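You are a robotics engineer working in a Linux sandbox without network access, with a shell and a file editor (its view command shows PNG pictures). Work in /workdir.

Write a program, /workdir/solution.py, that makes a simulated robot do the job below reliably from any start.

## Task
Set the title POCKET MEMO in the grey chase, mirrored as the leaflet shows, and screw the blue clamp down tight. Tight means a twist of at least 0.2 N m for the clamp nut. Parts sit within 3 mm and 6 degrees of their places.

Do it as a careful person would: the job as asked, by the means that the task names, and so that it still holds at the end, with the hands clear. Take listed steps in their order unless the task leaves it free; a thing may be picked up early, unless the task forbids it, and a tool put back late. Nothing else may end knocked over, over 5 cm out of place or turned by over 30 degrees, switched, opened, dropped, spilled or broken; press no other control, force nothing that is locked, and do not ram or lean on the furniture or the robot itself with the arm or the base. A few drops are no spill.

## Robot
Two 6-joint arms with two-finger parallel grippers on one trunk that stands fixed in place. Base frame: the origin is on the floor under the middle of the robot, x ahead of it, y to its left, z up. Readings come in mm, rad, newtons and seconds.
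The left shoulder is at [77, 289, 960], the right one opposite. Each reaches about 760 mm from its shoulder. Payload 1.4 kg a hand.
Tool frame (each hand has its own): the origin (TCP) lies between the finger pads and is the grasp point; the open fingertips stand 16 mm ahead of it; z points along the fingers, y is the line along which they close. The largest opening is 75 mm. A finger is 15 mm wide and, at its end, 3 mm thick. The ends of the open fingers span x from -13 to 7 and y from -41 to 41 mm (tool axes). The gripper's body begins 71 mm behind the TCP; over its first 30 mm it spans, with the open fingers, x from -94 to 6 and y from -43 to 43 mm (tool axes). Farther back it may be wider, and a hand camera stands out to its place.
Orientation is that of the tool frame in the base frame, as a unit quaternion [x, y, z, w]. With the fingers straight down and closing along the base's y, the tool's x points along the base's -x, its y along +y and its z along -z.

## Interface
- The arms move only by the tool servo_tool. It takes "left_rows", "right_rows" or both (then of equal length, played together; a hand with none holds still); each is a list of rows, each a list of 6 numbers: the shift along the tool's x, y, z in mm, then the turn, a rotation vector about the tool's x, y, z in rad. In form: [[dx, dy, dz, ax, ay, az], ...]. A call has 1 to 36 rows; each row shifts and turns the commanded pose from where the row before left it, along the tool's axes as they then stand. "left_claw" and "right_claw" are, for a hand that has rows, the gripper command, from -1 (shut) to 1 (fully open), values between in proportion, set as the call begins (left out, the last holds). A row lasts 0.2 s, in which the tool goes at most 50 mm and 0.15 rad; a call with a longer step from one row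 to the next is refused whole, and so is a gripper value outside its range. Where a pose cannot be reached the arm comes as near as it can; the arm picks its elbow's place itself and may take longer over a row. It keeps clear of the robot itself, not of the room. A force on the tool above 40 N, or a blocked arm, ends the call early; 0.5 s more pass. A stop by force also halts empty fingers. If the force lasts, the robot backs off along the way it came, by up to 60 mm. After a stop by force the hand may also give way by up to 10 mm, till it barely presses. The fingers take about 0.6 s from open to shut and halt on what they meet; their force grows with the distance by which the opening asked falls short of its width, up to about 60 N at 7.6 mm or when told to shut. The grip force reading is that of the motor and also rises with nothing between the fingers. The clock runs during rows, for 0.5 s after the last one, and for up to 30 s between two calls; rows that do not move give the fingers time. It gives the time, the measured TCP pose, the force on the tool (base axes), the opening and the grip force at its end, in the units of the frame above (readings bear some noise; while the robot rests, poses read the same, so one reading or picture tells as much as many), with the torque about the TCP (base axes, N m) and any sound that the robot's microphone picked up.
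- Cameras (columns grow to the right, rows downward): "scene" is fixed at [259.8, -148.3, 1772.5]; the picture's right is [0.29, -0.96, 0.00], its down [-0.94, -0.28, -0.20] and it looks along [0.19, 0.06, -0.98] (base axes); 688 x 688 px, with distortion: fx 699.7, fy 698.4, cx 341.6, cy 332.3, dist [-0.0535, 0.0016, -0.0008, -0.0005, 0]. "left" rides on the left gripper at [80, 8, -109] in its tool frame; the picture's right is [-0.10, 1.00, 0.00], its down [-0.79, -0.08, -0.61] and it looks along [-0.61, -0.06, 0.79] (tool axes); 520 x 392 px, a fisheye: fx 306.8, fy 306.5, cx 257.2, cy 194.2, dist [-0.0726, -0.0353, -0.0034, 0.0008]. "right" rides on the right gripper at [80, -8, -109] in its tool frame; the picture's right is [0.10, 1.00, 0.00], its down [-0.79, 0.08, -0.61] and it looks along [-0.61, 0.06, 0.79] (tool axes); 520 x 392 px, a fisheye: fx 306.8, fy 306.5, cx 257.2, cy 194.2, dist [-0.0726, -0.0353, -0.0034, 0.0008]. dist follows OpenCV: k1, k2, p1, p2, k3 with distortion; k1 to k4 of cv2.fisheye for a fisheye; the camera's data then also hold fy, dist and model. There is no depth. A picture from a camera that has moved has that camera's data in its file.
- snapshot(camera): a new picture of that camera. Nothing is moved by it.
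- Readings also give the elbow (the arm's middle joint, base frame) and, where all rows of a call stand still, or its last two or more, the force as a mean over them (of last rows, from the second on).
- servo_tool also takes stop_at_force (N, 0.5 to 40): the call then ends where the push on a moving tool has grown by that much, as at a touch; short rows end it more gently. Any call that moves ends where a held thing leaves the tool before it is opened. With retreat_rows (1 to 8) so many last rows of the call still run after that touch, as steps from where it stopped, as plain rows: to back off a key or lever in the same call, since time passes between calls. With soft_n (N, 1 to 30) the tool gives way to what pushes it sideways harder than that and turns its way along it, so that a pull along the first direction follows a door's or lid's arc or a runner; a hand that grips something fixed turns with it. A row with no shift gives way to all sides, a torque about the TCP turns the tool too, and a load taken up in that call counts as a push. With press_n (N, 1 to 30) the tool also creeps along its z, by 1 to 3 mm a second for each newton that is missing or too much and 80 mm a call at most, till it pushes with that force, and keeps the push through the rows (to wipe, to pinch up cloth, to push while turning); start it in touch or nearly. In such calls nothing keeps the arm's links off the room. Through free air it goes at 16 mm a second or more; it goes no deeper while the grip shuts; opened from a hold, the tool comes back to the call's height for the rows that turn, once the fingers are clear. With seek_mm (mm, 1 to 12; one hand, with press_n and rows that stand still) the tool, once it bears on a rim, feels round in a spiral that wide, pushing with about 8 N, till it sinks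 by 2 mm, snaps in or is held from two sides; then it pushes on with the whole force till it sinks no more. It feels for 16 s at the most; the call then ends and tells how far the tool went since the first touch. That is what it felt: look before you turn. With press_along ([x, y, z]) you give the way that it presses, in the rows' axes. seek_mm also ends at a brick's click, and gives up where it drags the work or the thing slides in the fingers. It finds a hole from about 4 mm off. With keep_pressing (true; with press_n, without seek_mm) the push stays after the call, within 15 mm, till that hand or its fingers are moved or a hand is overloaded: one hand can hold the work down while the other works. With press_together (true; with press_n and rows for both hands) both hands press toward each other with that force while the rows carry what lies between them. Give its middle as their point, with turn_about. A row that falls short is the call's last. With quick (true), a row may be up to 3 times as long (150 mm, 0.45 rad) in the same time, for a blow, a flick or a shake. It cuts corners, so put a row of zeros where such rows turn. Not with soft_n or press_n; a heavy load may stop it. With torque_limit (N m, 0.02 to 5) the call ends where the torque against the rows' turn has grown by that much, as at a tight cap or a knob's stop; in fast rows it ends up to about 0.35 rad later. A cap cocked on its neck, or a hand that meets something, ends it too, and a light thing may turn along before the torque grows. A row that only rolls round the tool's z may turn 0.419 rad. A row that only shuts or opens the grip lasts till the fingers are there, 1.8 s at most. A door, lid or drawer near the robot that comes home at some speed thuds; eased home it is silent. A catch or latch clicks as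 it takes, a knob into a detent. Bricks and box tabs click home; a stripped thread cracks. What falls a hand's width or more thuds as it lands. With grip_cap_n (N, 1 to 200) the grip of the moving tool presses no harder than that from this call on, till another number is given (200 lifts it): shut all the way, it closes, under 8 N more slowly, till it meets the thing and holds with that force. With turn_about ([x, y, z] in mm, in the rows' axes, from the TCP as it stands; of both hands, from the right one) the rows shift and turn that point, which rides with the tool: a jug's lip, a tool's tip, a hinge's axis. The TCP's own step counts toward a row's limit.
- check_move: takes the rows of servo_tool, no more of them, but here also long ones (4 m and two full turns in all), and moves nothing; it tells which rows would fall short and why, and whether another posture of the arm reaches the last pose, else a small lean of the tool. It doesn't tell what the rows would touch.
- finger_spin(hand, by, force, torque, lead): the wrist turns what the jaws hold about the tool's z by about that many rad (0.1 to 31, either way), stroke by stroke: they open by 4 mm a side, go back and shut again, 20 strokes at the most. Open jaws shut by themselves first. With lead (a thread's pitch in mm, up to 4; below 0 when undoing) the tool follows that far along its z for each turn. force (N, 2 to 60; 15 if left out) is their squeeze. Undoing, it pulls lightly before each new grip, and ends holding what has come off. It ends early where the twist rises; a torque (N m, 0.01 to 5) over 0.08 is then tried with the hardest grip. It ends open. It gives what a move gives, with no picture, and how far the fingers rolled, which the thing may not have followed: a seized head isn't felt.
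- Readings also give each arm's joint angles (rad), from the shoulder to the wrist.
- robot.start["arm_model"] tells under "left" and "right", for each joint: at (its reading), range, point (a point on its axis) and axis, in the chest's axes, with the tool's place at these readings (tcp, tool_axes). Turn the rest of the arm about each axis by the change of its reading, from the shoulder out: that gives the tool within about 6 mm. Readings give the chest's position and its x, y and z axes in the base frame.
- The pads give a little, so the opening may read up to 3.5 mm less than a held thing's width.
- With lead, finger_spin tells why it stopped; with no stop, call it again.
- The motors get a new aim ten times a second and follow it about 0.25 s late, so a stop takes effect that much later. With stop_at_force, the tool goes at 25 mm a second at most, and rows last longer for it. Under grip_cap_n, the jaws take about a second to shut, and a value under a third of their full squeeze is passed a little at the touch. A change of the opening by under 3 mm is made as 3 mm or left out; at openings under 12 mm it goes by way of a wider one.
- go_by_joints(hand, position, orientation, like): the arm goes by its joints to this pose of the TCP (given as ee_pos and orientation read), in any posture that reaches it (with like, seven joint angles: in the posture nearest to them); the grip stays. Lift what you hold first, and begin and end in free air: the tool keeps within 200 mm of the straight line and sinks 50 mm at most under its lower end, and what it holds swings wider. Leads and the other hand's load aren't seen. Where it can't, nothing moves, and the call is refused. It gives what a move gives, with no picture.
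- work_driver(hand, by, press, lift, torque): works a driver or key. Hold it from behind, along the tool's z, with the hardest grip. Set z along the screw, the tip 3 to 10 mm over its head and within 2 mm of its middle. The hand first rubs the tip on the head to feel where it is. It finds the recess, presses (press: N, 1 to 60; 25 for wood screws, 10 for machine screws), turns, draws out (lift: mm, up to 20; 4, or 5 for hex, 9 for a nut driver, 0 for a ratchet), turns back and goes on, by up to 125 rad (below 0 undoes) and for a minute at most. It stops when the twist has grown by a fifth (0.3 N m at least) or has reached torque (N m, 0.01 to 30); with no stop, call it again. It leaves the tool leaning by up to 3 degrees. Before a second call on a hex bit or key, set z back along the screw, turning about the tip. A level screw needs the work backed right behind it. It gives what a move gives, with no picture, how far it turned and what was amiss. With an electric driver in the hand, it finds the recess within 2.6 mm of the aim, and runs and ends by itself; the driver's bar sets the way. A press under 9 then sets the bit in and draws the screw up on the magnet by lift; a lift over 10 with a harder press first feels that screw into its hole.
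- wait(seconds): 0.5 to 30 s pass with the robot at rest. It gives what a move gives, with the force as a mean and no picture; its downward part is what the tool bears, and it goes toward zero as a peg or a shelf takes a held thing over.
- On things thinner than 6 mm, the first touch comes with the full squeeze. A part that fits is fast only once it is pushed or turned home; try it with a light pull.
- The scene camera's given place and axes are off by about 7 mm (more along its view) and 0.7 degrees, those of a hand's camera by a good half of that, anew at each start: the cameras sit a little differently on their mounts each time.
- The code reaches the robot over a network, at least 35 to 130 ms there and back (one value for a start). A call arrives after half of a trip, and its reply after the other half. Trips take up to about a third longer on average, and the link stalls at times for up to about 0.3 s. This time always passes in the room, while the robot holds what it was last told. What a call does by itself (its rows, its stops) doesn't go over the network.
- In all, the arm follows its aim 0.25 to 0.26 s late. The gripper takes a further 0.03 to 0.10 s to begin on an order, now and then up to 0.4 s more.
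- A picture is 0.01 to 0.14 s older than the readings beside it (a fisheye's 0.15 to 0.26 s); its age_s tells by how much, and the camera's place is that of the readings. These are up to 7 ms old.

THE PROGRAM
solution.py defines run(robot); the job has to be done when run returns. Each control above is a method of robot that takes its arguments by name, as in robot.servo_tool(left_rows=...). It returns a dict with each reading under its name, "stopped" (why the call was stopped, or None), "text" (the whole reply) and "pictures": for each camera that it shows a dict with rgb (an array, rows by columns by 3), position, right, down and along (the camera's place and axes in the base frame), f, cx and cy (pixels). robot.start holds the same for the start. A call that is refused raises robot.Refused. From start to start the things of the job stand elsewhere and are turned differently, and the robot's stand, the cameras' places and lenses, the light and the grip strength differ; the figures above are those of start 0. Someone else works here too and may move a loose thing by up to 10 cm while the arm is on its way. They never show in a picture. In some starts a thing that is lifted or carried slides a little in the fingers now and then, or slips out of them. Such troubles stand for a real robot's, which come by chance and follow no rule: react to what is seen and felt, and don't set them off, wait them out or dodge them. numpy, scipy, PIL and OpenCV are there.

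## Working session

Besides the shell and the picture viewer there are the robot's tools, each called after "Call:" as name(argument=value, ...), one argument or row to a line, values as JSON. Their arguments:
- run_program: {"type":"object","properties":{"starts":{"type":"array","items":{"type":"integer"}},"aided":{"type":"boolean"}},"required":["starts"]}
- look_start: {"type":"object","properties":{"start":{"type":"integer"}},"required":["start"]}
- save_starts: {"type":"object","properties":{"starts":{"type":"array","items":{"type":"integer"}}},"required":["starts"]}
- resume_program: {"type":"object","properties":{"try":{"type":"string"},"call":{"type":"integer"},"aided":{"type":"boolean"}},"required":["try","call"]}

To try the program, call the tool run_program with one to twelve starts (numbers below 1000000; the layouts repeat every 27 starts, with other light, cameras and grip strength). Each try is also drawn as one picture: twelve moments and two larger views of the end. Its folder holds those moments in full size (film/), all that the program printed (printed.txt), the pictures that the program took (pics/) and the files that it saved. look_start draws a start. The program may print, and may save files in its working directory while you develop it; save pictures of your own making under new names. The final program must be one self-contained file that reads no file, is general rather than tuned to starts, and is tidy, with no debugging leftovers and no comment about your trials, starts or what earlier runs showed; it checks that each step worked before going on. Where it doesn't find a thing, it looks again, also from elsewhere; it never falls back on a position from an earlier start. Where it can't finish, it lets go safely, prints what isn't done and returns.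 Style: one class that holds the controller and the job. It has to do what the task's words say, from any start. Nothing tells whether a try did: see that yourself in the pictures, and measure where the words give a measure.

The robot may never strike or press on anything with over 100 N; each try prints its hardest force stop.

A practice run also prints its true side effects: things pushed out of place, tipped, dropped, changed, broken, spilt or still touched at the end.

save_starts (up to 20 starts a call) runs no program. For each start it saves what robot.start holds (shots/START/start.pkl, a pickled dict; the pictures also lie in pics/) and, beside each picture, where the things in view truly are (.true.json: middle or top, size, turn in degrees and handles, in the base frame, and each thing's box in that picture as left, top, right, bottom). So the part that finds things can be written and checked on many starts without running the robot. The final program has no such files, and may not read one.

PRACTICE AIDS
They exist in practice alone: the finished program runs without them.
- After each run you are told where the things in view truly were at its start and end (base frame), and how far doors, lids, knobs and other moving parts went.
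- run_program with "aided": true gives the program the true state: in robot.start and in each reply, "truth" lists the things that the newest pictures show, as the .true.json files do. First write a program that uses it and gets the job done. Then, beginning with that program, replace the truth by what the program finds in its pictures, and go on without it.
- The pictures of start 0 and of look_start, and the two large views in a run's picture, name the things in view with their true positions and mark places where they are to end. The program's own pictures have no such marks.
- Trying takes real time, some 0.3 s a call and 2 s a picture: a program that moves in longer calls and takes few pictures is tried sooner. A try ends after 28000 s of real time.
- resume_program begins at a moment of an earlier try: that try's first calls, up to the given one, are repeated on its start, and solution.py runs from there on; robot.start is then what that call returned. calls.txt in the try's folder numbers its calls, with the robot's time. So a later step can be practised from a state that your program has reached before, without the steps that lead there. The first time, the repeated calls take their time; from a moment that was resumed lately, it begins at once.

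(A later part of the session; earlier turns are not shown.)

```bash
cd /workdir/dev; ls; wc -l p?.py; diff /tmp/p3_old.py p3.py; grep -n "def chart" -A60 p3.py
```

```text
__pycache__
a.py
ard.py
ard2.py
b.py
bound.pkl
build.sh
cal.py
d
data.py
drops.pkl
e.py
e2.py
ed.py
err.py
est.py
ex.py
faces.pkl
fing.py
fitchase.py
geo.py
h0.pkl
h1.pkl
hyst.py
kin.py
kin2.py
last.py
layouts.pkl
maps
mkdrops.py
mkmaps.py
mkres.py
nicks.pkl
nk1.py
nk2.py
off.py
p0.py
p1.py
p2.py
p3.py
p4.py
p5.py
prep.py
q1.py
q2.py
rv.py
s
shapes.pkl
survey_exp.py
t1.py
t10.py
t11.py
t2.py
t3.py
t4.py
t5.py
t6.py
t7.py
t8.py
t9.py
tail.py
tfind.py
tplan.py
ts.py
ts.txt
tsurvey.py
vis.py
vis_log.py
x1.py
x2.py
x3.py
x4.py
x5.py
x6.py
x7.py
x8.py
x9.py
   319 p0.py
   243 p1.py
   144 p2.py
   381 p3.py
   284 p4.py
   876 p5.py
  2247 total
93c93,94
<     bulk = cv2.morphologyEx(np.uint8(~green & ~known & seen), cv2.MORPH_OPEN, np.ones((25, 25))) & table
---
>     strange, brassy = ~green & ~known & seen, hues @ (1, -1) > .4    # a brass patch has to be larger than the nut looks
>     bulk = (ndimage.grey_opening(strange & ~brassy, 25) | ndimage.grey_opening(strange, 35)) & table
84:def chart(hues, seen, boards, parts):
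85-    """What stays on the table: the level that things stand on, the height to clear, and where it is bare."""
86-    level, height, known = BOARD * covered(boards, -1), np.zeros(CELLS), covered(boards, 4) | covered(parts, 10)
87-    for board in boards:
88-        for box in BOARDS:
89-            height[footprint(board.pose, box)] = box[1, 2]
90-    green = (norm(hues, axis=2) < .17) & seen
91-    table = np.zeros(CELLS, np.uint8)
92-    cv2.fillConvexPoly(table, cv2.convexHull(cv2.findNonZero(cv2.morphologyEx(np.uint8(green), cv2.MORPH_OPEN, disc(20)))), 1)
93-    strange, brassy = ~green & ~known & seen, hues @ (1, -1) > .4    # a brass patch has to be larger than the nut looks
94-    bulk = (ndimage.grey_opening(strange & ~brassy, 25) | ndimage.grey_opening(strange, 35)) & table
95-    faint = (norm(hues, axis=2) > .145) & ~known & seen & cv2.erode(table, disc(8)) & cv2.dilate(bulk, np.ones((101, 101)))
96-    foreign = hulls(ndimage.binary_propagation(bulk, mask=faint)) & ~covered(boards, 4) & ~covered(parts, 2)
97-    depth = cv2.distanceTransform(foreign, cv2.DIST_L2, 5)
98-    height = np.maximum(height, foreign * np.clip(depth * 2, 19, 50))
99-    count, labels, boxes, _ = cv2.connectedComponentsWithStats(foreign)
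100-    for label in range(1, count):
101-        if boxes[label, cv2.CC_STAT_TOP] > CELLS[0] * .7 and boxes[label, cv2.CC_STAT_WIDTH] > 250:
102-            behind = np.maximum.accumulate(labels == label, 0)
103-            height[behind] = np.cumsum(behind, 0)[behind] * LEAFLET_RISE
104-    bare = cv2.morphologyEx(np.uint8(green | known), cv2.MORPH_CLOSE, disc(22)) & table & (height == 0)
105-    clutter = hulls(bulk) & ~known
106-    return Record(chase=parts[0], level=level, height=height, bare=bare > 0, clutter=clutter,
107-                  open=cv2.dilate(table & ~clutter, disc(4)) > 0)
108-
109-
110-def lookup(image, points):
111-    """A map's values under points, the last row standing for all that lies beyond."""
112-    cells = np.clip(np.rint(points[..., :2] - CORNER), 0, np.subtract(CELLS, 1)).astype(int)
113-    return image[cells[..., 0], cells[..., 1]]
114-
115-
116-# ---------------------------------------------------------------- finding the parts
117-
118-RESTS = rot(pi / 2 * np.array([0 * X, X, Y]))    # a block upright, on its front, on its side
119-NUT_RESTS = ((RESTS[0], 0), (RESTS[1], pi), (about(X, pi), 0))    # each with the turn that matters in it
120-LEANS = about(Z, np.arange(6) * pi / 3) @ about(X, radians(27))
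121-TUMBLES = rot(radians([22 * Y, -18 * Y, 18 * X, -18 * X, 90 * Y, 163 * Y]))    # the clamp propped up, on its nose, on its back
122-STOCK = dict(P=1, O=2, C=1, K=1, E=2, T=1, M=2, R=1, F=1, spacer=2, nut=1)
123-ROLLS = about(Z, pi / 2 * np.arange(4))
124-
125-
126-def in_sight(views, point, count):
127-    """So many of the views, the nearest of those that show the point and what is round it."""
128-    near = point + 9 * np.vstack([np.eye(3), -np.eye(3)])
129-    showing = [view for view in views if len(views) <= count or clear(view, project(view, near)).all()]
130-    return sorted(showing, key=lambda view: norm(view.pose[:3, 3] - point))[:count]
131-
132-
133-def level_shifts(reach, heights=(0,), step=1.2):
134-    return grid(span(reach, step), span(reach, step), heights).reshape(-1, 3)
135-
136-
137-def sidelong_shifts(view, point, reach):
138-    """Shifts that move a resting part all about a point of one picture, each the likeliest that does so."""
139-    ray = point - view.pose[:3, 3]
140-    shifts = grid(span(reach, .9), span(reach, .9)).reshape(-1, 2) @ np.linalg.svd(ray[None])[2][1:]
141-    shifts -= np.outer(shifts @ (ray * (1, 1, 6)) / (ray ** 2 @ (1, 1, 6)), ray)
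142-    return shifts[abs(shifts[:, 2]) < 4.5]
143-
144-
```

```bash
cd /workdir/dev; cat t11.py; cat tsurvey.py; cat build.sh; cat x9.py
```

```text
from rv import *
src=open('/tmp/p3_old.py').read();exec(src[src.index('def chart('):src.index('def lookup(')].replace('def chart','def chart_old'))
ims=[]
for name in sys.argv[1:]:
    V,things,g,arms=Run(name).survey(0);model_chase([]);hues,odd,seen=overview(V);boards=find_boards(V,hues);parts=[t for t in things if t.kind in HANDLES]
    a,b=chart_old(hues,seen,boards,parts),chart(hues,seen,boards,parts);A,B=chart_old(hues,seen,boards,things),chart(hues,seen,boards,things)
    def comps(m):
        n,l,s,c=cv2.connectedComponentsWithStats(cv2.morphologyEx(np.uint8(m),cv2.MORPH_OPEN,disc(3)));return [((c[i][::-1]+CORNER).round().tolist(),int(s[i,4])) for i in range(1,n)]
    print(name,'first: lost',comps((a.height>0)&(b.height==0)),'final: lost',comps((A.height>0)&(B.height==0)),'small left',[c for c in comps(b.clutter) if c[1]<2500 and abs(c[0][1])<450],flush=True)
"""re-runs the finders on logged first surveys: tsurvey.py run..."""
from rv import *
import time
def kind_of(u):
    w=u['name'].split();return w[1].upper() if w[0]=='letter' else w[1]
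for name in sys.argv[1:]:
    t0=time.time()
    d=glob.glob('/workdir/runs/'+name)[-1]
    if os.path.exists(d+'/ov.pkl') and int(name[:3])<16: V,_,tr,_=pickle.load(open(d+'/ov.pkl','rb'))
    else:
        V=Run(d).survey(0)[0];tr=list({(u['name'],tuple(u['centre'])):u for v in V for u in v.truth if 'centre' in u and u['name'].split()[0] in('letter','type','line','clamp') and 'board' not in u['name']}.values())
    for v in V: v.ground=None
    model_chase([]);s=Typesetter.__new__(Typesetter);s.things,s.chase,s.phantoms=[],None,[];s.find_all(V,[]);out=''
    for t in s.things:
        c=[u for u in tr if norm(np.array(u['centre'][:2])-t.pose[:2,3])<10]
        if not c: out+=' ?%s%s'%(t.kind,t.pose[:2,3].round());continue
        u=c[0];tr=[x for x in tr if x not in c];up=np.degrees(np.arccos(t.pose[2,2]));dy=wrapped(np.degrees(heading(t.pose[:3,0]))-u['yaw'],180 if t.kind in('O','spacer') else 360)
        if t.kind!=kind_of(u) or abs(up-u['tilt'])>10 or (u['tilt']<5 and t.kind!='nut' and abs(dy)>6): out+=' [%s t%d->%s t%d]'%(kind_of(u),u['tilt'],t.kind,up)
    print(name,'%.0fs'%(time.time()-t0),len(s.things),out,'MISS',[kind_of(u) for u in tr],flush=True)
#!/bin/bash
# build.sh [extra.py] : development build; build.sh final : the clean program
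cd /workdir/dev
if [ "$1" = final ]; then cat p0.py p1.py p2.py p3.py p4.py p5.py > ../solution.py; else cat p0.py p1.py p2.py p3.py p4.py p5.py tail.py $1 > ../solution.py; fi
python3 -m py_compile ../solution.py && wc -l ../solution.py

ST.lie = False
_t2 = Typesetter.track
def lying_track(s, view, thing, *a, **k):
    F = frame(about(X, pi * (ST.lie and thing.kind == 'nut')))
    thing.pose = thing.pose @ F
    try: return _t2(s, view, thing, *a, **k)
    finally: thing.pose = thing.pose @ F
Typesetter.track = lying_track
def DEV(me):
    me.survey(); me.site_chase()
    if not any(t.kind == 'nut' for t in me.things): me.survey()
    nut = next(t for t in me.things if t.kind == 'nut')
    nut.pose = nut.pose @ frame(about(X, pi)); ST.lie = True
    try:
        for _ in range(4):
            if nut.pose[2, 2] > .9: break
            me.stage(nut)
    except RuntimeError as e: say('PRINT while lying', e)
    ST.lie = False; nut.known = False
    say('FAULT flipped', true_of(nut.pose))
    for _ in range(6):
        try:
            me.recover(); me.survey(); me.fetch('nut'); say('FAULT in hand', true_of(me.setter.held.pose)); break
        except RuntimeError as e: say('PRINT', e)
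    me.withdraw()
```

```bash
cd /workdir/dev; sed -n 1,83p p3.py; sed -n 145,381p p3.py
```

```text
# ---------------------------------------------------------------- mapping the table

GREY = np.array([.17, .18])    # the chase's hue as against the table's
PALE = np.array([.34, .94])    # away from both table and wood: brass lies below zero, steel above
LEAFLET_RISE = 2.5


def hue(rgb):
    """Red and blue against green, whatever the brightness."""
    logs = np.log(np.float32(rgb) + 10)
    return logs[..., ::2] - logs[..., 1:2]


def yellowness(rgb):
    return hue(rgb) @ (1, -1)


def table_hue(views):
    hues = []
    for view in views:
        picture, detail = (image[::6, ::6] for image in from_above(view, TABLE))
        hues.append(hue(picture)[(detail > .7) & (picture[..., 1] < 245)])
    hues = np.concatenate(hues)
    return np.median(hues[hues[:, 0] <= np.median(hues[:, 0])], 0)


def overview(views):
    """The table from above: its hues, how much yellower or bluer than table and boards it is, and what was seen."""
    sums, weights = np.zeros((2,) + CELLS + (3,), np.float32), np.full((2,) + CELLS + (1,), 1e-9, np.float32)
    for view in views:
        for i, (height, power) in enumerate(((4, 6), (12, 2))):
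            picture, detail = from_above(view, TABLE + height)
            weight = detail[..., None] ** power * np.where(picture[..., 1:2] < 250, 1, .05)
            sums[i] += np.dstack([hue(picture) - view.arm.green, picture[..., 1]]) * weight
            weights[i] += weight
    low, raised = sums / weights
    low = cv2.GaussianBlur(low, (0, 0), 1)
    hues = np.where(glare(low[..., :2], low[..., 2])[..., None], 0, low[..., :2])
    return hues, np.float32(raised[..., :2] @ PALE), weights[0, ..., 0] > .2 ** 6


def glare(hues, brightness):
    """Where the table's green fades into white without an edge between."""
    plain = (brightness > 190) & (cv2.morphologyEx(brightness, cv2.MORPH_GRADIENT, disc(5)) < 14) & (norm(hues, axis=2) < .26)
    return ndimage.binary_propagation(plain & (norm(hues, axis=2) < .08), mask=plain)


def disc(radius):
    return cv2.getStructuringElement(cv2.MORPH_ELLIPSE, (2 * radius + 1,) * 2)


def footprint(pose, box, margin=0):
    """Mask of the map's cells under a box."""
    points = carry(pose, corners(np.add(box, [[-margin], [margin]])))[:, :2] - CORNER
    return cv2.fillConvexPoly(np.zeros(CELLS, np.uint8), cv2.convexHull(np.int32(points[:, ::-1] * 16)), 1, shift=4) > 0


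def covered(things, margin):
    return np.any([footprint(thing.pose, SHAPES[thing.kind].bounds, margin) for thing in things], 0)


def rectangles(mask, size, count, period=pi):
    """Where rectangles of this size best fill the mask and stand free of it."""
    small = cv2.resize(np.float32(mask), None, fx=.5, fy=.5, interpolation=cv2.INTER_AREA)
    best, yaws = np.zeros((2,) + small.shape)
    for yaw in np.arange(0, period, radians(2)):
        beyond = (abs(grid(span(130, 2), span(130, 2)) @ about(Z, yaw)[:2, :2]) - np.divide(size, 2)).max(-1)
        inner, ring = np.clip(.5 - beyond / 2, 0, 1), np.clip(np.minimum(beyond, 10 - beyond) / 2 + .5, 0, 1)
        score = cv2.filter2D(small, -1, np.float32(inner / inner.sum() - ring / ring.sum()), borderType=cv2.BORDER_REPLICATE)
        best, yaws = np.maximum(best, score), np.where(score > best, yaw, yaws)
    return [frame(about(Z, yaws[tuple(cell)]), [*(CORNER + 2 * cell + .5), TABLE]) for cell in peaks(best, 61, .5, count)]


def hulls(mask):
    """The mask's patches with their dents filled, those that nearly touch as one."""
    filled = np.zeros(CELLS, np.uint8)
    for contour in cv2.findContours(cv2.dilate(np.uint8(mask), disc(6)), cv2.RETR_EXTERNAL, cv2.CHAIN_APPROX_SIMPLE)[0]:
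        filled |= cv2.erode(cv2.fillConvexPoly(0 * filled, cv2.convexHull(contour), 1), disc(6))
    return filled


def leans(pose):
    return abs(pose[2, :3]).max() < .985


def search(views, kind, pose, shifts, turn, others=()):
    """Finds a part that lies off this pose by one of the shifts and is turned by up to turn."""
    model, axis = SHAPES[kind], Z if kind == 'clamp' else pose[:3, abs(pose[2, :3]).argmax()]
    turns = span(turn, min(radians(10), 2.4 / norm(model.high[:2])))
    support, count = sweep(views, kind, pose, turns, shifts, others, 1 + min(len(model.points) // 200, 3), axis)
    merit = support / np.sqrt(count + 20) * (1 - np.minimum(abs(turns), .2) * (turn < .5))[:, None]
    turn, shift = np.unravel_index(merit.argmax(), merit.shape)
    spread = loose(2, 2, 8, 5) if leans(pose) else loose(2, 1, .7, 4)
    fit = refine(views, kind, nudged(pose, np.r_[shifts[shift], turns[turn] * axis]), spread, others)
    if kind != 'chase':
        return fit
    steps = span(shifts.max() + 2, .4)    # the long rails say nothing of the place along them; the ends do
    shifts = np.outer(steps + (inv(fit.pose) @ pose)[0, 3], fit.pose[:3, 0])
    merit = (sweep(views, 'ends', fit.pose, [0], shifts, others)[0] + 2) * np.exp(-(steps / steps[0]) ** 2 / 2)
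    return refine(views, kind, shifted(fit.pose, shifts[merit.argmax()]), loose(1, 1, .7, 1), others)


def over(chase, points, boxes=CHASE):
    """Whether the points lie over these boxes of the chase."""
    local = carry(inv(chase.pose), points)[..., None, :2]
    return ((local > boxes[:, 0, :2]) & (local < boxes[:, 1, :2])).all(-1).any(-1)


def levels_near(ground, places):
    """The heights above the table at which something may rest about each of these places."""
    near = places[..., None, :] + level_shifts(4, step=4)
    return np.where(over(ground.chase, near), FLOOR + RAIL * over(ground.chase, near, CHASE[1:]), lookup(ground.level, near))


def search_ground(views, kind, R, place, ground, reach, turn, others=()):
    """Finds a part that rests in this attitude on the table, a board or the chase."""
    pose, shifts = rested(kind, frame(R, [*place[:2], 0]), [TABLE]), level_shifts(reach)
    shifts = np.unique((shifts[:, None] + levels_near(ground, pose[:3, 3] + shifts)[..., None] * Z).reshape(-1, 3), axis=0)
    return search(in_sight(views, pose[:3, 3] + shifts.min(0) * Z, 5), kind, pose, shifts, turn, others)


def facing(view, pose, point, normal):
    """How many pixels fall on a mm of a face, across the way that it is foreshortened."""
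    eye = carry(inv(pose), view.pose[:3, 3]) - point
    return view.focal[0] * (eye @ normal) / (eye @ eye)


def read_face(views, pose):
    """Scores for each letter and quarter turn on the top end of a block, and the evidence that this is not its plain foot."""
    scores, total, evidence = np.zeros((len(GLYPHS), 4)), 0, 0
    points = BANK.points + grid(span(1.4, .7), span(1.4, .7), [TYPE_HEIGHT / 2]).reshape(-1, 1, 3)
    middle = grid(span(5, 1), span(5, 1), [TYPE_HEIGHT / 2 - RELIEF]).reshape(-1, 3)
    for view in views:
        detail, pixels = facing(view, pose, Z * TYPE_HEIGHT / 2, Z), project(view, points, pose)
        shown = clear(view, project(view, middle, pose)) & in_the_open(view, carry(pose, middle), 1.5)
        if detail < .35 or shown.mean() < .05:
            continue
        colours = sample(view.rgb, project(view, middle[shown], pose))
        plain = yellowness(colours).mean() > .66 or np.percentile(colours[:, 0], 15) > 215
        contrast = min(colours[:, 0].std() / (colours[:, 0].mean() + 1) / .13, 1) * (not plain)
        evidence += detail ** 2 * shown.mean() * (-1 if plain else contrast > .8)
        if shown.mean() > .6 and clear(view, pixels).mean() > .9:
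            red, _, blue = np.float32(sample(view.rgb, pixels)).transpose(2, 0, 1)
            match = glyph_match(np.vstack([red, red - blue]))[0].max(0) * contrast
            scores += detail ** 2 * ndimage.maximum_filter1d(match, 3, mode='wrap')[:, ::len(BANK.yaws) // 4]
            total += detail ** 2
    return scores / (total + .15), evidence


def name_block(views, fit, others=(), letters=GLYPHS):
    """Tells from its ends which of the letters a block is and fits it again as that, or else tells only its foot."""
    ends = [fit.pose, fit.pose @ frame(about(X, pi), -RELIEF * Z)]
    scores, evidence = map(np.array, zip(*[read_face(views, end) for end in ends]))
    scores[:, [letter not in letters for letter in GLYPHS]] = 0
    end, letter, roll = np.unravel_index(scores.argmax(), scores.shape)
    if scores.max() < .52:
        return Record(**{**vars(fit), 'kind': 'block', 'pose': ends[evidence.argmax()]})
    letter = list(GLYPHS)[letter]
    fits = [refine(views, letter, ends[end] @ frame(ROLLS[roll]), loose(2, 2, .7, 4), others)
            for roll in ((0, 1) if letter == 'O' else (roll,))]
    return max(fits, key=lambda fit: fit.score)


def nick_depth(view, pose, side):
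    """How much the line where this side of a block may have its nick differs in colour from both its neighbours."""
    points = grid(span(4, .5), [side * DEPTH / 2], NICK + span(3.5, .25))[:, 0]
    profile = np.log(sample(view.rgb, project(view, points, pose)).mean(0) + 10)
    return np.sqrt(((profile[:-16] - profile[8:-8]) * (profile[16:] - profile[8:-8])).sum(1).max(initial=0))


def find_boards(views, hues):
    """The two best fits among the patches that are yellower than the table, which bright light may bleach."""
    places, boards = [], []
    for least in (.35, .2, .1, .05):
        found = rectangles(hues @ (1, -1) > least, (158, 158), 3, pi / 2)
        places += [place for place in found if all(apart(place, other) > 4 for other in places)]
    fits = [search(in_sight(views, place[:3, 3], 7), 'board', place @ frame(R), level_shifts(4), radians(3))
            for place in places for R in ROLLS[:2]]
    for fit in sorted(fits, key=lambda fit: -fit.score):
        if all(apart(fit.pose, board.pose) > 150 for board in boards):
            boards.append(fit)
    return boards[:2]


def find_chase(views, hues, closing):
    """The best fit among the grey patches, with gaps in them closed that parts of this half width leave."""
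    grey = cv2.morphologyEx(np.uint8(norm(hues - GREY, axis=2) < .12), cv2.MORPH_CLOSE, disc(closing))
    fits = []
    for place in rectangles(grey, CHASE[0, 1, :2] * 2, 5):
        showing = in_sight(views, place[:3, 3], 4)
        tries = [search(showing, 'chase', place @ frame(R, (along, 0, FLOOR)), level_shifts(5, (-2, 0)), radians(3))
                 for R in ROLLS[::2] for along in (-12, 0, 12)]
        fits.append(max(tries, key=lambda fit: fit.score + sweep(showing, 'ends', fit.pose, [0], Z[None] * 0)[0].item() / 1000))
    return max(fits, key=lambda fit: fit.score, default=None)


def find_clamp(views, hues, ground, places):
    """The best fit at these places and the blue patches; failing a level one, the clamp may have fallen on something."""
    patches = CORNER + peaks(cv2.GaussianBlur(np.float32(hues @ (-1, 1) > .18), (0, 0), 25), 81, .12, 4)
    fits = [search_ground(views, 'clamp', np.eye(3), place, ground, 16, pi) for place in [*places, *patches]]
    if max((fit.score for fit in fits), default=0) < .4:
        for place, R in product(patches[:2], TUMBLES):
            fits.append(search_ground(views, 'clamp', R, place, ground, 16, pi))
            fits[-1].score -= .08
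    return max(fits, key=lambda fit: fit.score, default=None)


def paleness(fit):
    """How pale the part's top looks in each view of a fit."""
    R, half = fit.pose[:3, :3], SHAPES[fit.kind].high
    upward = np.round(R[2]) * half
    points = upward + grid(*[(-.6, 0, .6)] * 3).reshape(-1, 3) * (half - abs(upward))
    hues = [hue(sample(mark.view.rgb, project(mark.view, points, fit.pose))) - mark.view.arm.green for mark in fit.marks]
    return np.reshape(hues, (-1, 2)) @ PALE


def specks(image):
    """What stands out of an image and is short in every direction."""
    image = cv2.GaussianBlur(image, (0, 0), 2)
    ends = np.rint(about(Z, np.arange(12) * pi / 12)[:, :2, 0] * 27).astype(int)
    lines = [cv2.line(np.zeros((55, 55), np.uint8), 27 - end, 27 + end, 1) for end in ends]
    return cv2.GaussianBlur(image - np.max([cv2.morphologyEx(image, cv2.MORPH_OPEN, line) for line in lines], 0), (0, 0), 3)


def brass_fits(views, place, lean, ground, known):
    """A block on each of its faces and the nut, fitted about the place, with a premium on a letter that is read."""
    fits = [search_ground(views, 'block', lean @ R, place, ground, 8, pi / 2, known) for R in RESTS]
    fits = [name_block(in_sight(views, fit.pose[:3, 3], 5), fit, known) for fit in fits]
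    fits += [search_ground(views, 'nut', lean @ R, place, ground, 10, turn, known) for R, turn in NUT_RESTS]
    for fit in fits:
        fit.score += .2 * (fit.kind in GLYPHS)
    return fits


def steel_fits(views, place, lean, ground, known):
    """The same for a spacer, with a premium on its pale top."""
    fits = [search_ground(views, 'spacer', lean @ R, place, ground, 11, pi / 2, known) for R in RESTS]
    for fit in fits:
        fit.score += .6 * np.mean(abs(paleness(fit) - .16) < .1) - .4 if fit.marks else 0
    return fits


def find_pieces(views, odd, ground, known):
    """Fits wherever the colour tells of a piece; a strong speck may also be the near end of one in glare, or a leaning one."""
    found = []
    for sign, fitter, faint, strong, most in ((-1, brass_fits, .04, .2, 22), (1, steel_fits, .02, .08, 10)):
        signs = specks(sign * odd) * (ground.open & ~covered(known, 4))
        for cell in peaks(signs, 13, faint, most):
            place = CORNER + cell
            fits, marked = fitter(views, place, np.eye(3), ground, known), signs[tuple(cell)] > .6 * strong and abs(place[1]) < 450
            if marked and max(fit.score for fit in fits) < .6:
                fits += fitter(views, place + (14, 0), np.eye(3), ground, known)
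            if marked and max(fit.score for fit in fits) < .5:
                fits += [fit for lean in LEANS for fit in fitter(views, place, lean, ground, known)]
            for fit in fits:
                cluttered = lookup(ground.clutter, fit.pose[:3, 3] + level_shifts(5, step=5))
                fit.score += .2 * min(lookup(signs, fit.pose[:3, 3]) / strong, 1) - .05 * leans(fit.pose) - .5 * cluttered.mean()
            found += fits
    return found


def tints(view, chase):
    """How much yellower and how much paler than its bare floor the picture is over the chase."""
    floor = project(view, grid(np.arange(-78, -25, 4), span(30, 4), [0]).reshape(-1, 3), chase.pose)
    grey = np.median(sample(view.rgb, floor)[clear(view, floor) | ~clear(view, floor).any()], 0)
    shown = view.free * silhouette(view, chase.pose, CHASE[0] * (1, 1, 0)) * (1 - silhouette(view, chase.pose, STUD_BOX + [[-2], [2]]))
    yellow = (yellowness(view.rgb) - yellowness(grey)) / .3 - .5
    pale = specks(np.float32(np.log((view.rgb[..., 2] + 10.) / (grey[2] + 10)) * shown)) / .3
    return cv2.GaussianBlur(np.float32(np.clip(np.dstack([yellow, pale]), 0, 1) * shown[..., None]), (0, 0), 6)


def fit_stray(views, kind, place, ground, known):
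    """The attitude, level or leaning, that fits a part on the chase best when it is judged view by view."""
    rests = NUT_RESTS if kind == 'nut' else [(R, pi / 2) for R in RESTS]
    fits = [search_ground(views, kind, lean @ R, place, ground, 7, turn, known)
            for lean, (R, turn) in product([np.eye(3), *LEANS], rests)]
    fits += [search(views, kind, frame(R, place), level_shifts(7, span(8, 2)), turn, known) for R, turn in rests]
    for fit in fits:
        singles = [search([view], kind, fit.pose, sidelong_shifts(view, fit.pose[:3, 3], 2.5), 0, known) for view in views]
        counts = np.array([single.count for single in singles])
        fit.score = counts @ [single.score for single in singles] / (counts.sum() + 20) - .1 * leans(fit.pose)
    best = max(fits, key=lambda fit: fit.score)
    named = name_block(views, best, known, () if leans(best.pose) else GLYPHS) if kind == 'block' else best
    return Record(kind=named.kind, pose=named.pose, score=best.score)


def find_strays(views, ground, known):
    """Fits where the near views agree that there is brass or steel on the chase."""
    points, found = carry(ground.chase.pose, grid(span(80, 2), span(34, 2), np.arange(4, 31, 2))), []
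    signs = np.array([sample(tints(view, ground.chase), project(view, points)) for view in views])
    signs = (signs.mean(0) + signs.min(0)).reshape(-1, 2) / 2
    for sign, kinds, weight in zip(signs.T, (('block', 'nut'), ('spacer',)), (1, .5)):
        if sign.max() > .13:
            place = np.average(points.reshape(-1, 3), 0, np.maximum(sign - .8 * sign.max(), 0))
            for fit in (fit_stray(views, kind, place, ground, known) for kind in kinds):
                fit.score = .5 + (weight * sign.max() + fit.score) / 8
                found.append(fit)
    return found


def take_stock(fits, there, phantoms):
    """The likeliest fits that agree with the parts that the job has, beside those that are there."""
    def doubt(fit):
        vain = sum(kind == fit.kind and apart(pose, fit.pose) < 8 for kind, pose in phantoms)
        return max(abs(fit.pose[1, 3]) - 450, 0) / 250 + .15 * vain - fit.score

    things = list(there)
    for fit in sorted(fits, key=doubt):
        kinds = [thing.kind for thing in things] + [fit.kind]
        type_count = sum(kind in GLYPHS or kind == 'block' for kind in kinds)
        if (fit.score > (.4 if fit.kind == 'nut' else .52) and kinds.count(fit.kind) <= STOCK.get(fit.kind, 12) and type_count <= 12
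                and all(apart(fit.pose, thing.pose) > 11 for thing in things if thing.kind not in HANDLES)):
            things.append(part(fit))
    return things


def part(fit):
    return Record(kind=fit.kind, pose=fit.pose, seat=None, nick=getattr(fit, 'nick', 0), known=False)
```

```bash
cd /workdir/dev; sed -n 1,440p p5.py
```

```text
# ---------------------------------------------------------------- the controller and the job

WEIGHT = dict(chase=13.5, clamp=.8, nut=.4, spacer=.2)    # N; a letter weighs as the nut does
HOLES = dict(clamp=np.array([HOLE[0], 0, CLAMP[1, 0, 2]]), nut=-Z * NUT_HEIGHT / 2)
MOUTH = -9.            # where a block's leading face comes down: beside the outer rail, short of the middle one
OPEN_FLOOR = -38.      # where the fingers get at a part that lies in the chase
RAKING = 3.            # N
THREAD = 6.            # how far the nut has to run down
LIGHT_GRIP, TIGHT = 10, .36    # N, N m; the torque allows for the friction that is read with it
OUTER_LOOKS = ((-8, 570, 860, 25, 0), (-8, 520, 860, 15, 0), (-8, 450, 860, 5, 0), (-8, 380, 880, -5, 0),
               (-8, 270, 880, -10, 0), (0, 400, 860, 0, -85))    # swing, reach, height, pitch and roll
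INNER_LOOKS = ((40, 270, 880, -10, 0), (38, 380, 880, -5, 0), (35, 450, 860, 5, 0), (32, 520, 860, 15, 0),
               (27, 570, 860, 25, 0), (20, 480, 850, 0, 85))
ATTEMPTS = 30
PARK, DRAWN_IN = (-25, 300, 900, 0, 0), (0, 330, 900, 0, 0)


def posture(hand, swing, out, height, pitch, roll):
    """The joints for a tool this far out, with swing and roll counted inward, in degrees."""
    swing, roll = -SIDE[hand] * radians([swing, roll])
    place = SHOULDER[hand] + about(Z, swing) @ (out, 0, 0)
    return inverse(hand, frame(tool_axes(swing + roll, radians(pitch)), [*place[:2], height]))


def eased(count):
    return (1 - np.cos(pi * np.arange(1, count + 1) / count)) / 2


def ramped(rows):
    """Shares of a way that takes so many rows at full speed, with a start and an end at less."""
    count = int(rows) + 3
    speeds = np.minimum(np.minimum(np.arange(1, count + 1), np.arange(count, 0, -1)), 3)
    return np.cumsum(speeds) / speeds.sum()


def paced(hand, waypoints, pace):
    """Joints for each row of a smooth move through the waypoints, at up to pace mm a row."""
    fine = np.vstack([np.linspace(a, b, 20, endpoint=False) for a, b in zip(waypoints, waypoints[1:])] + [waypoints[-1]])
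    steps = between(forward(hand, fine[:-1]), forward(hand, fine[1:]))
    rows = np.r_[0, np.cumsum(np.maximum(norm(steps[:, :3], axis=1) / pace, norm(steps[:, 3:], axis=1) / .0031 / pace))]
    return np.stack([np.interp(ramped(rows[-1]) * rows[-1], rows, joint) for joint in fine.T], 1)


def sits(thing, seat):
    """Whether a part is in this seat; the nut may still be high on its thread."""
    misses = between(seat, thing.pose @ twins(thing))
    height = THREAD + 2 if thing.kind == 'nut' else 2.5
    return ((norm(misses[:, :2], axis=1) < 3) & (abs(misses[:, 2]) < height) & (norm(misses[:, 3:], axis=1) < .15)).any()


def require(condition, trouble):
    if not condition:
        raise RuntimeError(trouble)


class Typesetter:
    """Drives the two soft arms by what their cameras see, and does the job with them."""

    def __init__(self, robot):
        self.robot = robot
        self.arms = [Record(hand=hand, errors=0 * ERRORS, learnt=0 * ERRORS, doubt=ERRORS, green=None, q=None,
                            play=0 * PLAY, leads=np.outer([-1, 1], FRICTION + PLAY), load=0., held=None) for hand in SIDE]
        self.things, self.phantoms, self.failed, self.peeks, self.surveys = [], [], [], [], 0
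        self.chase = self.ground = self.setter = self.last_held = None
        self.stud, self.raked = STUD, False
        model_chase([])
        self.note(robot.start)
        for arm in self.arms:
            arm.command, arm.parked = arm.q, False
            arm.mount = arm.given = inv(forward(arm.hand, arm.q)) @ self.camera_pose(robot.start['pictures'][arm.hand])

    # ------------------------------------------------------------ moving

    def note(self, reply):
        for arm in self.arms:
            R = Rotation.from_quat(reply[arm.hand + '_orientation']).as_matrix()
            q = inverse(arm.hand, frame(R, reply[arm.hand + '_ee_pos']))
            if arm.q is not None:
                arm.play = np.clip(arm.play + q - arm.q, -PLAY, PLAY)
            arm.q, arm.opening = q, reply[arm.hand + '_grip_width']

    def call(self, name, **arguments):
        reply = getattr(self.robot, name)(**arguments)
        self.note(reply)
        return reply

    def tool(self, arm):
        return true_tool(arm.hand, arm.q - arm.play, arm.errors)

    def anchor(self, arm):
        """Gives the arm its command outright, as the sum of many rows drifts."""
        pose = forward(arm.hand, arm.command)
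        with suppress(self.robot.Refused):
            self.call('go_by_joints', hand=arm.hand, position=pose[:3, 3].tolist(),
                      orientation=Rotation.from_matrix(pose[:3, :3]).as_quat().tolist())

    def resync(self):
        """Makes the commanded poses known again after a stop, by sending the arms to where they are."""
        for arm in sorted(self.arms, key=lambda arm: arm.load):
            arm.load *= arm.opening > 3
            arm.command = np.clip(arm.q + self.sag(arm, arm.q) * arm.load, LOWEST, HIGHEST)
            self.anchor(arm)

    def sag(self, arm, q):
        """How far each newton in the hand pulls the joints off their command."""
        return jacobian(arm.hand, q)[2] / STIFFNESS

    def commands(self, arm, path, loads=None):
        """The commands that draw the joints along the path against their friction and the load."""
        path = np.vstack([arm.q - arm.play, path])
        loads = np.r_[arm.load, np.full(len(path) - 1, arm.load) if loads is None else loads]
        sags = [self.sag(arm, q) * load if load else 0 for q, load in zip(path, loads)]
        lead, commands = np.clip((arm.command - path[0] - sags[0]) / drag(path[0]), *arm.leads), []
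        for i, q in enumerate(path):
            ahead = path[i:] - path[max(i - 1, 0)]
            way = ahead[(abs(ahead) > 1.2e-3).argmax(0), range(6)]
            lead = np.where(abs(way) > 1.2e-3, np.where(way > 0, arm.leads[1], arm.leads[0]), lead)
            commands.append(q + lead * drag(q) + sags[i])
        arm.load = loads[-1]
        return np.clip(commands + LAG * np.diff(path, axis=0, append=path[-1:]), LOWEST, HIGHEST)

    def play(self, plans, opening=None, **manner):
        """Runs the arms' commands together, a row each; a row that is too long is split."""
        count = max(len(commands) for _, commands in plans)
        table = np.stack([np.vstack([arm.command, commands] + [commands[-1]] * (count - len(commands)))
                          for arm, commands in plans], 1)
        while True:
            poses = np.stack([forward(arm.hand, table[:, i]) for i, (arm, _) in enumerate(plans)], 1)
            rows = between(np.eye(4), inv(poses[:-1]) @ poses[1:])
            long = np.flatnonzero(((norm(rows[..., :3], axis=2) > 49) | (norm(rows[..., 3:], axis=2) > .148)).any(1))
            if not len(long):
                break
            table = np.insert(table, long + 1, (table[long] + table[long + 1]) / 2, 0)
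        for start in range(0, len(rows), 36):
            orders = {arm.hand + '_rows': rows[start:start + 36, i].tolist() for i, (arm, _) in enumerate(plans)}
            if opening is not None:
                orders.update({arm.hand + '_claw': min(opening / 37.5 - 1, 1) for arm, _ in plans})
            reply = self.call('servo_tool', **orders, **manner)
            for i, (arm, _) in enumerate(plans):
                arm.command = table[min(start + 36, len(rows)), i]
            astray = any(abs(arm.command - arm.q).max() > .3 + arm.load / 40 for arm, _ in plans)
            if reply['stopped'] or astray or 'out of reach' in reply['text']:
                self.resync()
                require('torque_limit' in manner and reply['stopped'], reply['stopped'] or 'an arm has not followed its way')
                break
        return reply

    def set_fingers(self, arm, opening, force=200):
        self.play([(arm, [arm.command] * (1 if force == 200 else 4))], opening, grip_cap_n=force)

    def glide(self, arm, *goals, pace=9., early=1, free=True):
        """Moves the tool in straight lines, or with all but the height made good early."""
        before, poses = arm.q, []
        for start, goal in zip((self.tool(arm),) + goals, goals):
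            step = between(start, goal)
            shares = eased(int(max(norm(step[:3]) / pace, norm(step[3:]) / .07)) + 2)[:, None]
            poses += list(nudged(start, (1 - (1 - shares) ** [early, early, 1, early, early, early]) * step))
        path = solve(arm, np.array(poses))
        require(leeway(path[-1]) > min(leeway(before), 0) - .03, 'a place is out of reach')
        self.play([(arm, self.commands(arm, np.vstack([path, path[-1]])))])
        if free and arm.load < 1:
            self.learn_leads(arm, arm.q - before, path[-1] - path[len(path) // 2])

    def learn_leads(self, arm, moved, late):
        """Notes how far the joints that have slid through free air trail their commands."""
        trail = (arm.command - arm.q + arm.play - self.sag(arm, arm.q) * arm.load) / drag(arm.q) * np.sign(moved)
        for joint in np.flatnonzero((abs(moved) > FRICTION) & (moved * late > 0)):
            cell = int(moved[joint] > 0), joint
            lead = np.clip(trail[joint], .2 * FRICTION[joint], 1.7 * FRICTION[joint]) * np.sign(moved[joint])
            arm.leads[cell] += .4 * (lead - arm.leads[cell])

    def press(self, arm, point, force):
        """Pushes for a moment at a point of what the arm holds, without turning it."""
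        wrench = np.r_[force, np.cross(point - self.tool(arm)[:3, 3], force)]
        give = wrench @ jacobian(arm.hand, arm.q) / STIFFNESS
        self.play([(arm, arm.command + np.outer([.25, .5, .75, 1, 1, 1, .5, 0], give))])

    def lift(self, arm, height, **manner):
        self.glide(arm, shifted(self.tool(arm), height * Z), **manner)

    def weigh(self, arm, load):
        """Takes a load up or lets it down, staying in place."""
        loads = np.linspace(arm.load, load, int(abs(load - arm.load) / 2.5) + 2)[1:]
        self.play([(arm, self.commands(arm, np.tile(arm.q - arm.play, (len(loads), 1)), loads))])

    def route(self, arm, goal):
        """Waypoints to the goal's joints, drawn in and up as far as the things between require."""
        ends = np.array([arm.q - arm.play, goal])
        drawn = np.where([1, 0, 0, 0, 0, 1], ends, posture(arm.hand, *DRAWN_IN))
        if self.ground is None:
            return ends
        heights, points = self.heights(arm.held), hand_points(arm.opening + 10, 0)
        if arm.held:
            points = np.vstack([points, carry(arm.carried, SHAPES[arm.held.kind].points)])
        for share in (0, .2, .4, .7, 1):
            waypoints = np.vstack([ends[0], ends + share * (drawn - ends), ends[1]])
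            path = paced(arm.hand, waypoints, 10)
            poses = true_tool(arm.hand, path, arm.errors)
            away = np.minimum(*(norm(between(poses[end], poses) * (1, 1, 1, 90, 90, 90), axis=1) for end in (0, -1)))
            rooms = room(heights, shifted(poses, -np.minimum(away / 3, 12)[:, None] * Z), points)
            if (rooms >= np.clip(away / 8 - 1, 0, 3.5)).all() and clearance(path).min() > min(clearance(ends).min(), 20) - 5:
                break
        return waypoints

    def swing(self, goals, opening=None):
        """Sends arms to new joints at speed."""
        self.play([(arm, self.commands(arm, paced(arm.hand, self.route(arm, q), 40))) for arm, q in goals], opening)
        for arm, _ in goals:
            arm.parked = False

    def park(self, arms):
        arms = [arm for arm in arms if not arm.parked]
        if arms:
            self.swing([(arm, posture(arm.hand, *PARK)) for arm in arms])
        for arm in arms:
            arm.parked = True

    def travel(self, arm, goal, opening=None):
        self.park([other for other in self.arms if other is not arm])
        q = solve(arm, goal)
        require(leeway(q) > -.03, 'a place is out of reach')
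        self.swing([(arm, q)], opening)
        self.anchor(arm)

    # ------------------------------------------------------------ seeing

    @staticmethod
    def camera_pose(picture):
        axes = np.array([picture['right'], picture['down'], picture['along']]).T
        return frame(Rotation.from_matrix(axes).as_matrix(), picture['position'])

    def rest(self):
        """Waits until the arms stand still, as a picture is older than the readings."""
        for _ in range(5):
            before = [self.tool(arm) for arm in self.arms]
            self.call('wait', seconds=.5)
            if max(norm(between(pose, self.tool(arm))[:3]) for pose, arm in zip(before, self.arms)) < 1:
                break

    def snap(self, arm):
        picture = self.robot.snapshot(camera=arm.hand)['pictures'][arm.hand]
        view = Record(arm=arm, rgb=picture['rgb'], tone=toned(picture['rgb']), field=None, ground=None, slack=0 * SLACK,
                      focal=np.array([picture['f'], picture['fy']]), centre=np.array([picture['cx'], picture['cy']]),
                      dist=picture['dist'], q=inverse(arm.hand, self.camera_pose(picture) @ inv(arm.given)) - arm.play)
        self.develop(view)
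        return view

    @staticmethod
    def develop(view):
        aim(view)
        view.tool = view.pose @ inv(view.arm.mount)
        view.free = free_pixels(view, view.tool, view.arm.opening, 3)

    def look(self, arm):
        self.rest()
        view = self.snap(arm)
        view.ground = self.ground
        return view

    def heights(self, *without):
        return relief(self.ground, [thing for thing in self.things if all(thing is not other for other in without)])

    def survey(self):
        """Looks over the whole table with both hands, each time from other places, and finds all anew."""
        views, change = [], np.array([5, -22, 0, 0, 8]) * (0, 1, .5, 1.5)[self.surveys % 4]
        self.surveys += 1
        self.park(self.arms if self.ground else [])
        near = self.inspect() if self.last_held and self.setter else []
        for looks in zip(OUTER_LOOKS + INNER_LOOKS, INNER_LOOKS + OUTER_LOOKS):
            self.swing([(arm, posture(arm.hand, *(look + change))) for arm, look in zip(self.arms, looks)], 75)
            self.rest()
            views += [self.snap(arm) for arm in self.arms]
        for arm in self.arms:
            own = [view for view in views if view.arm is arm]
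            if arm.mount is arm.given:
                mount = fit_mount(own, arm.given)
                require(mount is not None, "the fingers can't be made out")
                arm.mount = mount
            for view in own:
                self.develop(view)
            arm.green = table_hue(own)
        letters = calibrate(views, TABLE + np.array([0, BOARD] + [FLOOR] * bool(self.seated())))
        if self.ground is None:
            require(len(letters) > 3, 'too few letters are in sight')
            for arm in self.arms:
                arm.learnt, arm.doubt = arm.errors.copy(), ERRORS / 30
        self.find_all(views, near)

    def inspect(self):
        """Near views of the chase, in which a part that has got lost there would show."""
        views = []
        for along, roll in ((-35, 0), (-15, .8), (-15, -.8)):
            tool = levelled(self.chase.pose) @ frame(tool_axes(pi + roll), (along, 0, 70))
            if leeway(solve(self.setter, tool)) > .03:
                self.travel(self.setter, tool, 75)
                views.append(self.look(self.setter))
        self.park(self.arms)
        return views

    def find_all(self, views, near):
        hues, odd, seen = overview(views)
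        seated, known = self.seated(), [thing for thing in self.things[1:] if thing.known and thing.seat is None]
        boards, chase = find_boards(views, hues), find_chase(views, hues, 14 if seated else 0)
        if self.chase:
            again = search(in_sight(views, self.chase.pose[:3, 3], 4), 'chase', self.chase.pose, level_shifts(8, (-1.5, 0)), radians(4))
            chase = chase if chase and chase.score > again.score + .1 else again
        require(chase and chase.score > (.18 if self.chase else .25), 'the chase is not in sight')
        self.chase = part(chase)
        self.things = [self.chase] + seated
        self.move_seated()
        self.ground = chart(hues, seen, boards, self.things)
        if not any(thing.kind == 'clamp' for thing in seated):
            clamp = find_clamp(views, hues, self.ground, [thing.pose[:2, 3] for thing in known if thing.kind == 'clamp'])
            self.things += [part(clamp)] if clamp and clamp.score > .25 else []
            self.ground = chart(hues, seen, boards, self.things)
        for view in views:
            view.ground = self.ground
        fits = find_pieces(views, odd, self.ground, self.things)
        for thing in (thing for thing in known if thing.kind != 'clamp'):
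            fit = search(in_sight(views, thing.pose[:3, 3], 5), thing.kind, thing.pose, level_shifts(4), 0, self.things)
            fits.append(Record(kind=fit.kind, pose=fit.pose, nick=thing.nick, score=2 * fit.score))
        if near and self.last_held.kind not in HANDLES:
            for view in near:
                fit = search([view], 'chase', self.chase.pose, sidelong_shifts(view, self.chase.pose[:3, 3], 6), radians(2))
                view.pose = self.chase.pose @ inv(fit.pose) @ view.pose
                for thing in self.things[1:]:
                    hide(view, thing)
            fits += find_strays(near, self.ground, self.things)
        self.things = take_stock(fits, self.things, self.phantoms)
        self.ground = chart(hues, seen, boards, self.things)

    def seated(self):
        return [thing for thing in self.things if thing.seat is not None]

    def move_seated(self):
        for thing in self.seated():
            thing.pose = self.chase.pose @ thing.seat

    def note_seat(self, thing):
        pose = inv(self.chase.pose) @ thing.pose
        thing.seat = frame(p=pose[:3, 3])
        if thing.kind == 'clamp':
            self.stud = np.r_[carry(pose, HOLE)[:2], STUD[2]]
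        model_chase(self.seated())

    def track(self, view, thing, reach=7, turn=radians(10), least=.36):
        """Finds a part again in a near view, about where it should be."""
        guess, others = thing.pose, around([other for other in self.things if other is not thing and other.seat is None], thing.pose)
        if not leans(guess) and thing.seat is None:
            levels = np.zeros(1) if thing is self.chase else levels_near(self.ground, guess[:3, 3])
            settled = rested(thing.kind, levelled(guess), TABLE + levels)
            guess = settled if abs(settled[2, 3] - guess[2, 3]) < 5 else guess
        shifts = sidelong_shifts(view, guess[:3, 3], reach)
        fit = search([view], thing.kind, guess, shifts, turn * (thing.kind != 'nut' or abs(guess[2, 2]) < .7), others)
        if thing.kind == 'nut':
            flipped = search([view], 'nut', fit.pose @ frame(about(X, pi)), shifts, 0, others)
            if flipped.score > max(fit.score + .12, .5):
                thing.pose, thing.known = flipped.pose, True
                require(False, 'the nut lies the other way up')
        found = fit.score * min(fit.count / 42, 1) ** .5 > (.27 if thing is self.chase else least)
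        if thing.kind in GLYPHS and facing(view, fit.pose, Z * TYPE_HEIGHT / 2, Z) > 1.1:
            scores = read_face([view], fit.pose)[0]
            own = scores[list(GLYPHS).index(thing.kind), 0]
            if scores.max() > max(own + .1, .8):
                named = name_block([view], fit, others)
                thing.kind, thing.pose, thing.known = named.kind, named.pose, True
                require(False, f'a block turns out to be {thing.kind}')
            found |= own > .7
        thing.known = found
        self.phantoms += [] if found else [(thing.kind, thing.pose)]
        require(found, f'the {thing.kind} is not where it was')
        thing.pose = fit.pose
        if thing is self.chase:
            self.move_seated()
        return fit

    def is_stray(self, thing):
        return thing is not self.chase and thing.seat is None and over(self.chase, thing.pose[:3, 3])

    def track_stray(self, view, thing):
        """Finds a part that lies on the chase again by the chase, whose edges would mislead a fit."""
        place = inv(self.chase.pose) @ thing.pose
        self.track(view, self.chase, 6, radians(2))
        thing.pose = self.chase.pose @ place

    def check_grip(self, view):
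        """Sees how the part sits between the fingers."""
        arm, thing, axes = view.arm, view.arm.held, view.tool[:3, :3]
        require(abs(arm.opening - arm.width + 1.3) < 3, f'the {thing.kind} has slipped out of the fingers')
        spread = np.kron(np.eye(2), axes) @ np.diag([1, .4, 1.5, *radians([.5, 2, .5])])
        guess = view.tool @ arm.carried
        shifts = grid(span(4, 1), span(1, 1), span(7, 1)).reshape(-1, 3)
        turns = span(radians(24), radians(4))
        support, count = sweep([view], thing.kind, guess, turns, shifts @ axes.T, axis=axes[:, 1])
        merit = support / (count + 10) - .002 * (shifts ** 2 @ (2, 1, .5)) - .5 * turns[:, None] ** 2
        turn, shift = np.unravel_index(merit.argmax(), merit.shape)
        fit = refine([view], thing.kind, nudged(guess, np.r_[axes @ shifts[shift], turns[turn] * axes[:, 1]]), spread)
        if fit.score > .35:
            arm.carried = inv(view.tool) @ fit.pose
        thing.pose = view.tool @ arm.carried
        return fit

    # ------------------------------------------------------------ taking and putting

    @contextmanager
    def trying(self, tool):
        """Remembers this pose of the tool if what is done there goes wrong, so that others are preferred."""
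        self.failed.append(tool)
        yield
        self.failed.pop()

    def take(self, grip, thing):
        """Comes down on a part, correcting by sight, and shuts the fingers on it."""
        arm, planned, seen = grip.arm, thing.pose, thing.pose
        self.travel(arm, shifted(grip.tool, HOVER * Z), grip.opening)
        down, tolerance = False, np.array([3, 4.5, 2.2] if thing.kind == 'clamp' else [2, 3, 2.2])
        for attempt in range(7):
            view = self.look(arm)
            thing.pose = seen
            if self.is_stray(thing):
                self.track_stray(view, thing)
                seen = thing.pose
            elif not down or edges_in_view(view, thing.kind, seen, around(self.things, seen))[0].sum() > 25:
                self.track(view, thing, *((6, radians(10), .28) if attempt else (10,)))
            seen, change = seen if down else thing.pose, between(planned, thing.pose) * (1, 1, 1, 0, 0, 1)
            goal = nudged(planned, change) @ inv(planned) @ grip.tool
            miss = between(view.tool, goal)
            if down and (abs(miss[:3] @ goal[:3, :3]) < tolerance).all() and abs(miss[5]) < .06:
                break
            if down:
                tolerance += (.5, .5, .2)
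                self.lift(arm, 28 + miss[2])
            down = down or attempt > 1 or (norm(miss[:2]) < 6 and abs(miss[5]) < .15)
            self.glide(arm, goal if down else shifted(goal, HOVER * Z), early=3)
        else:
            require(False, f"the hand doesn't get to the {thing.kind}")
        arm.carried = inv(view.tool) @ goal @ grip.carried
        arm.carried[1, 3] = grip.carried[1, 3]
```

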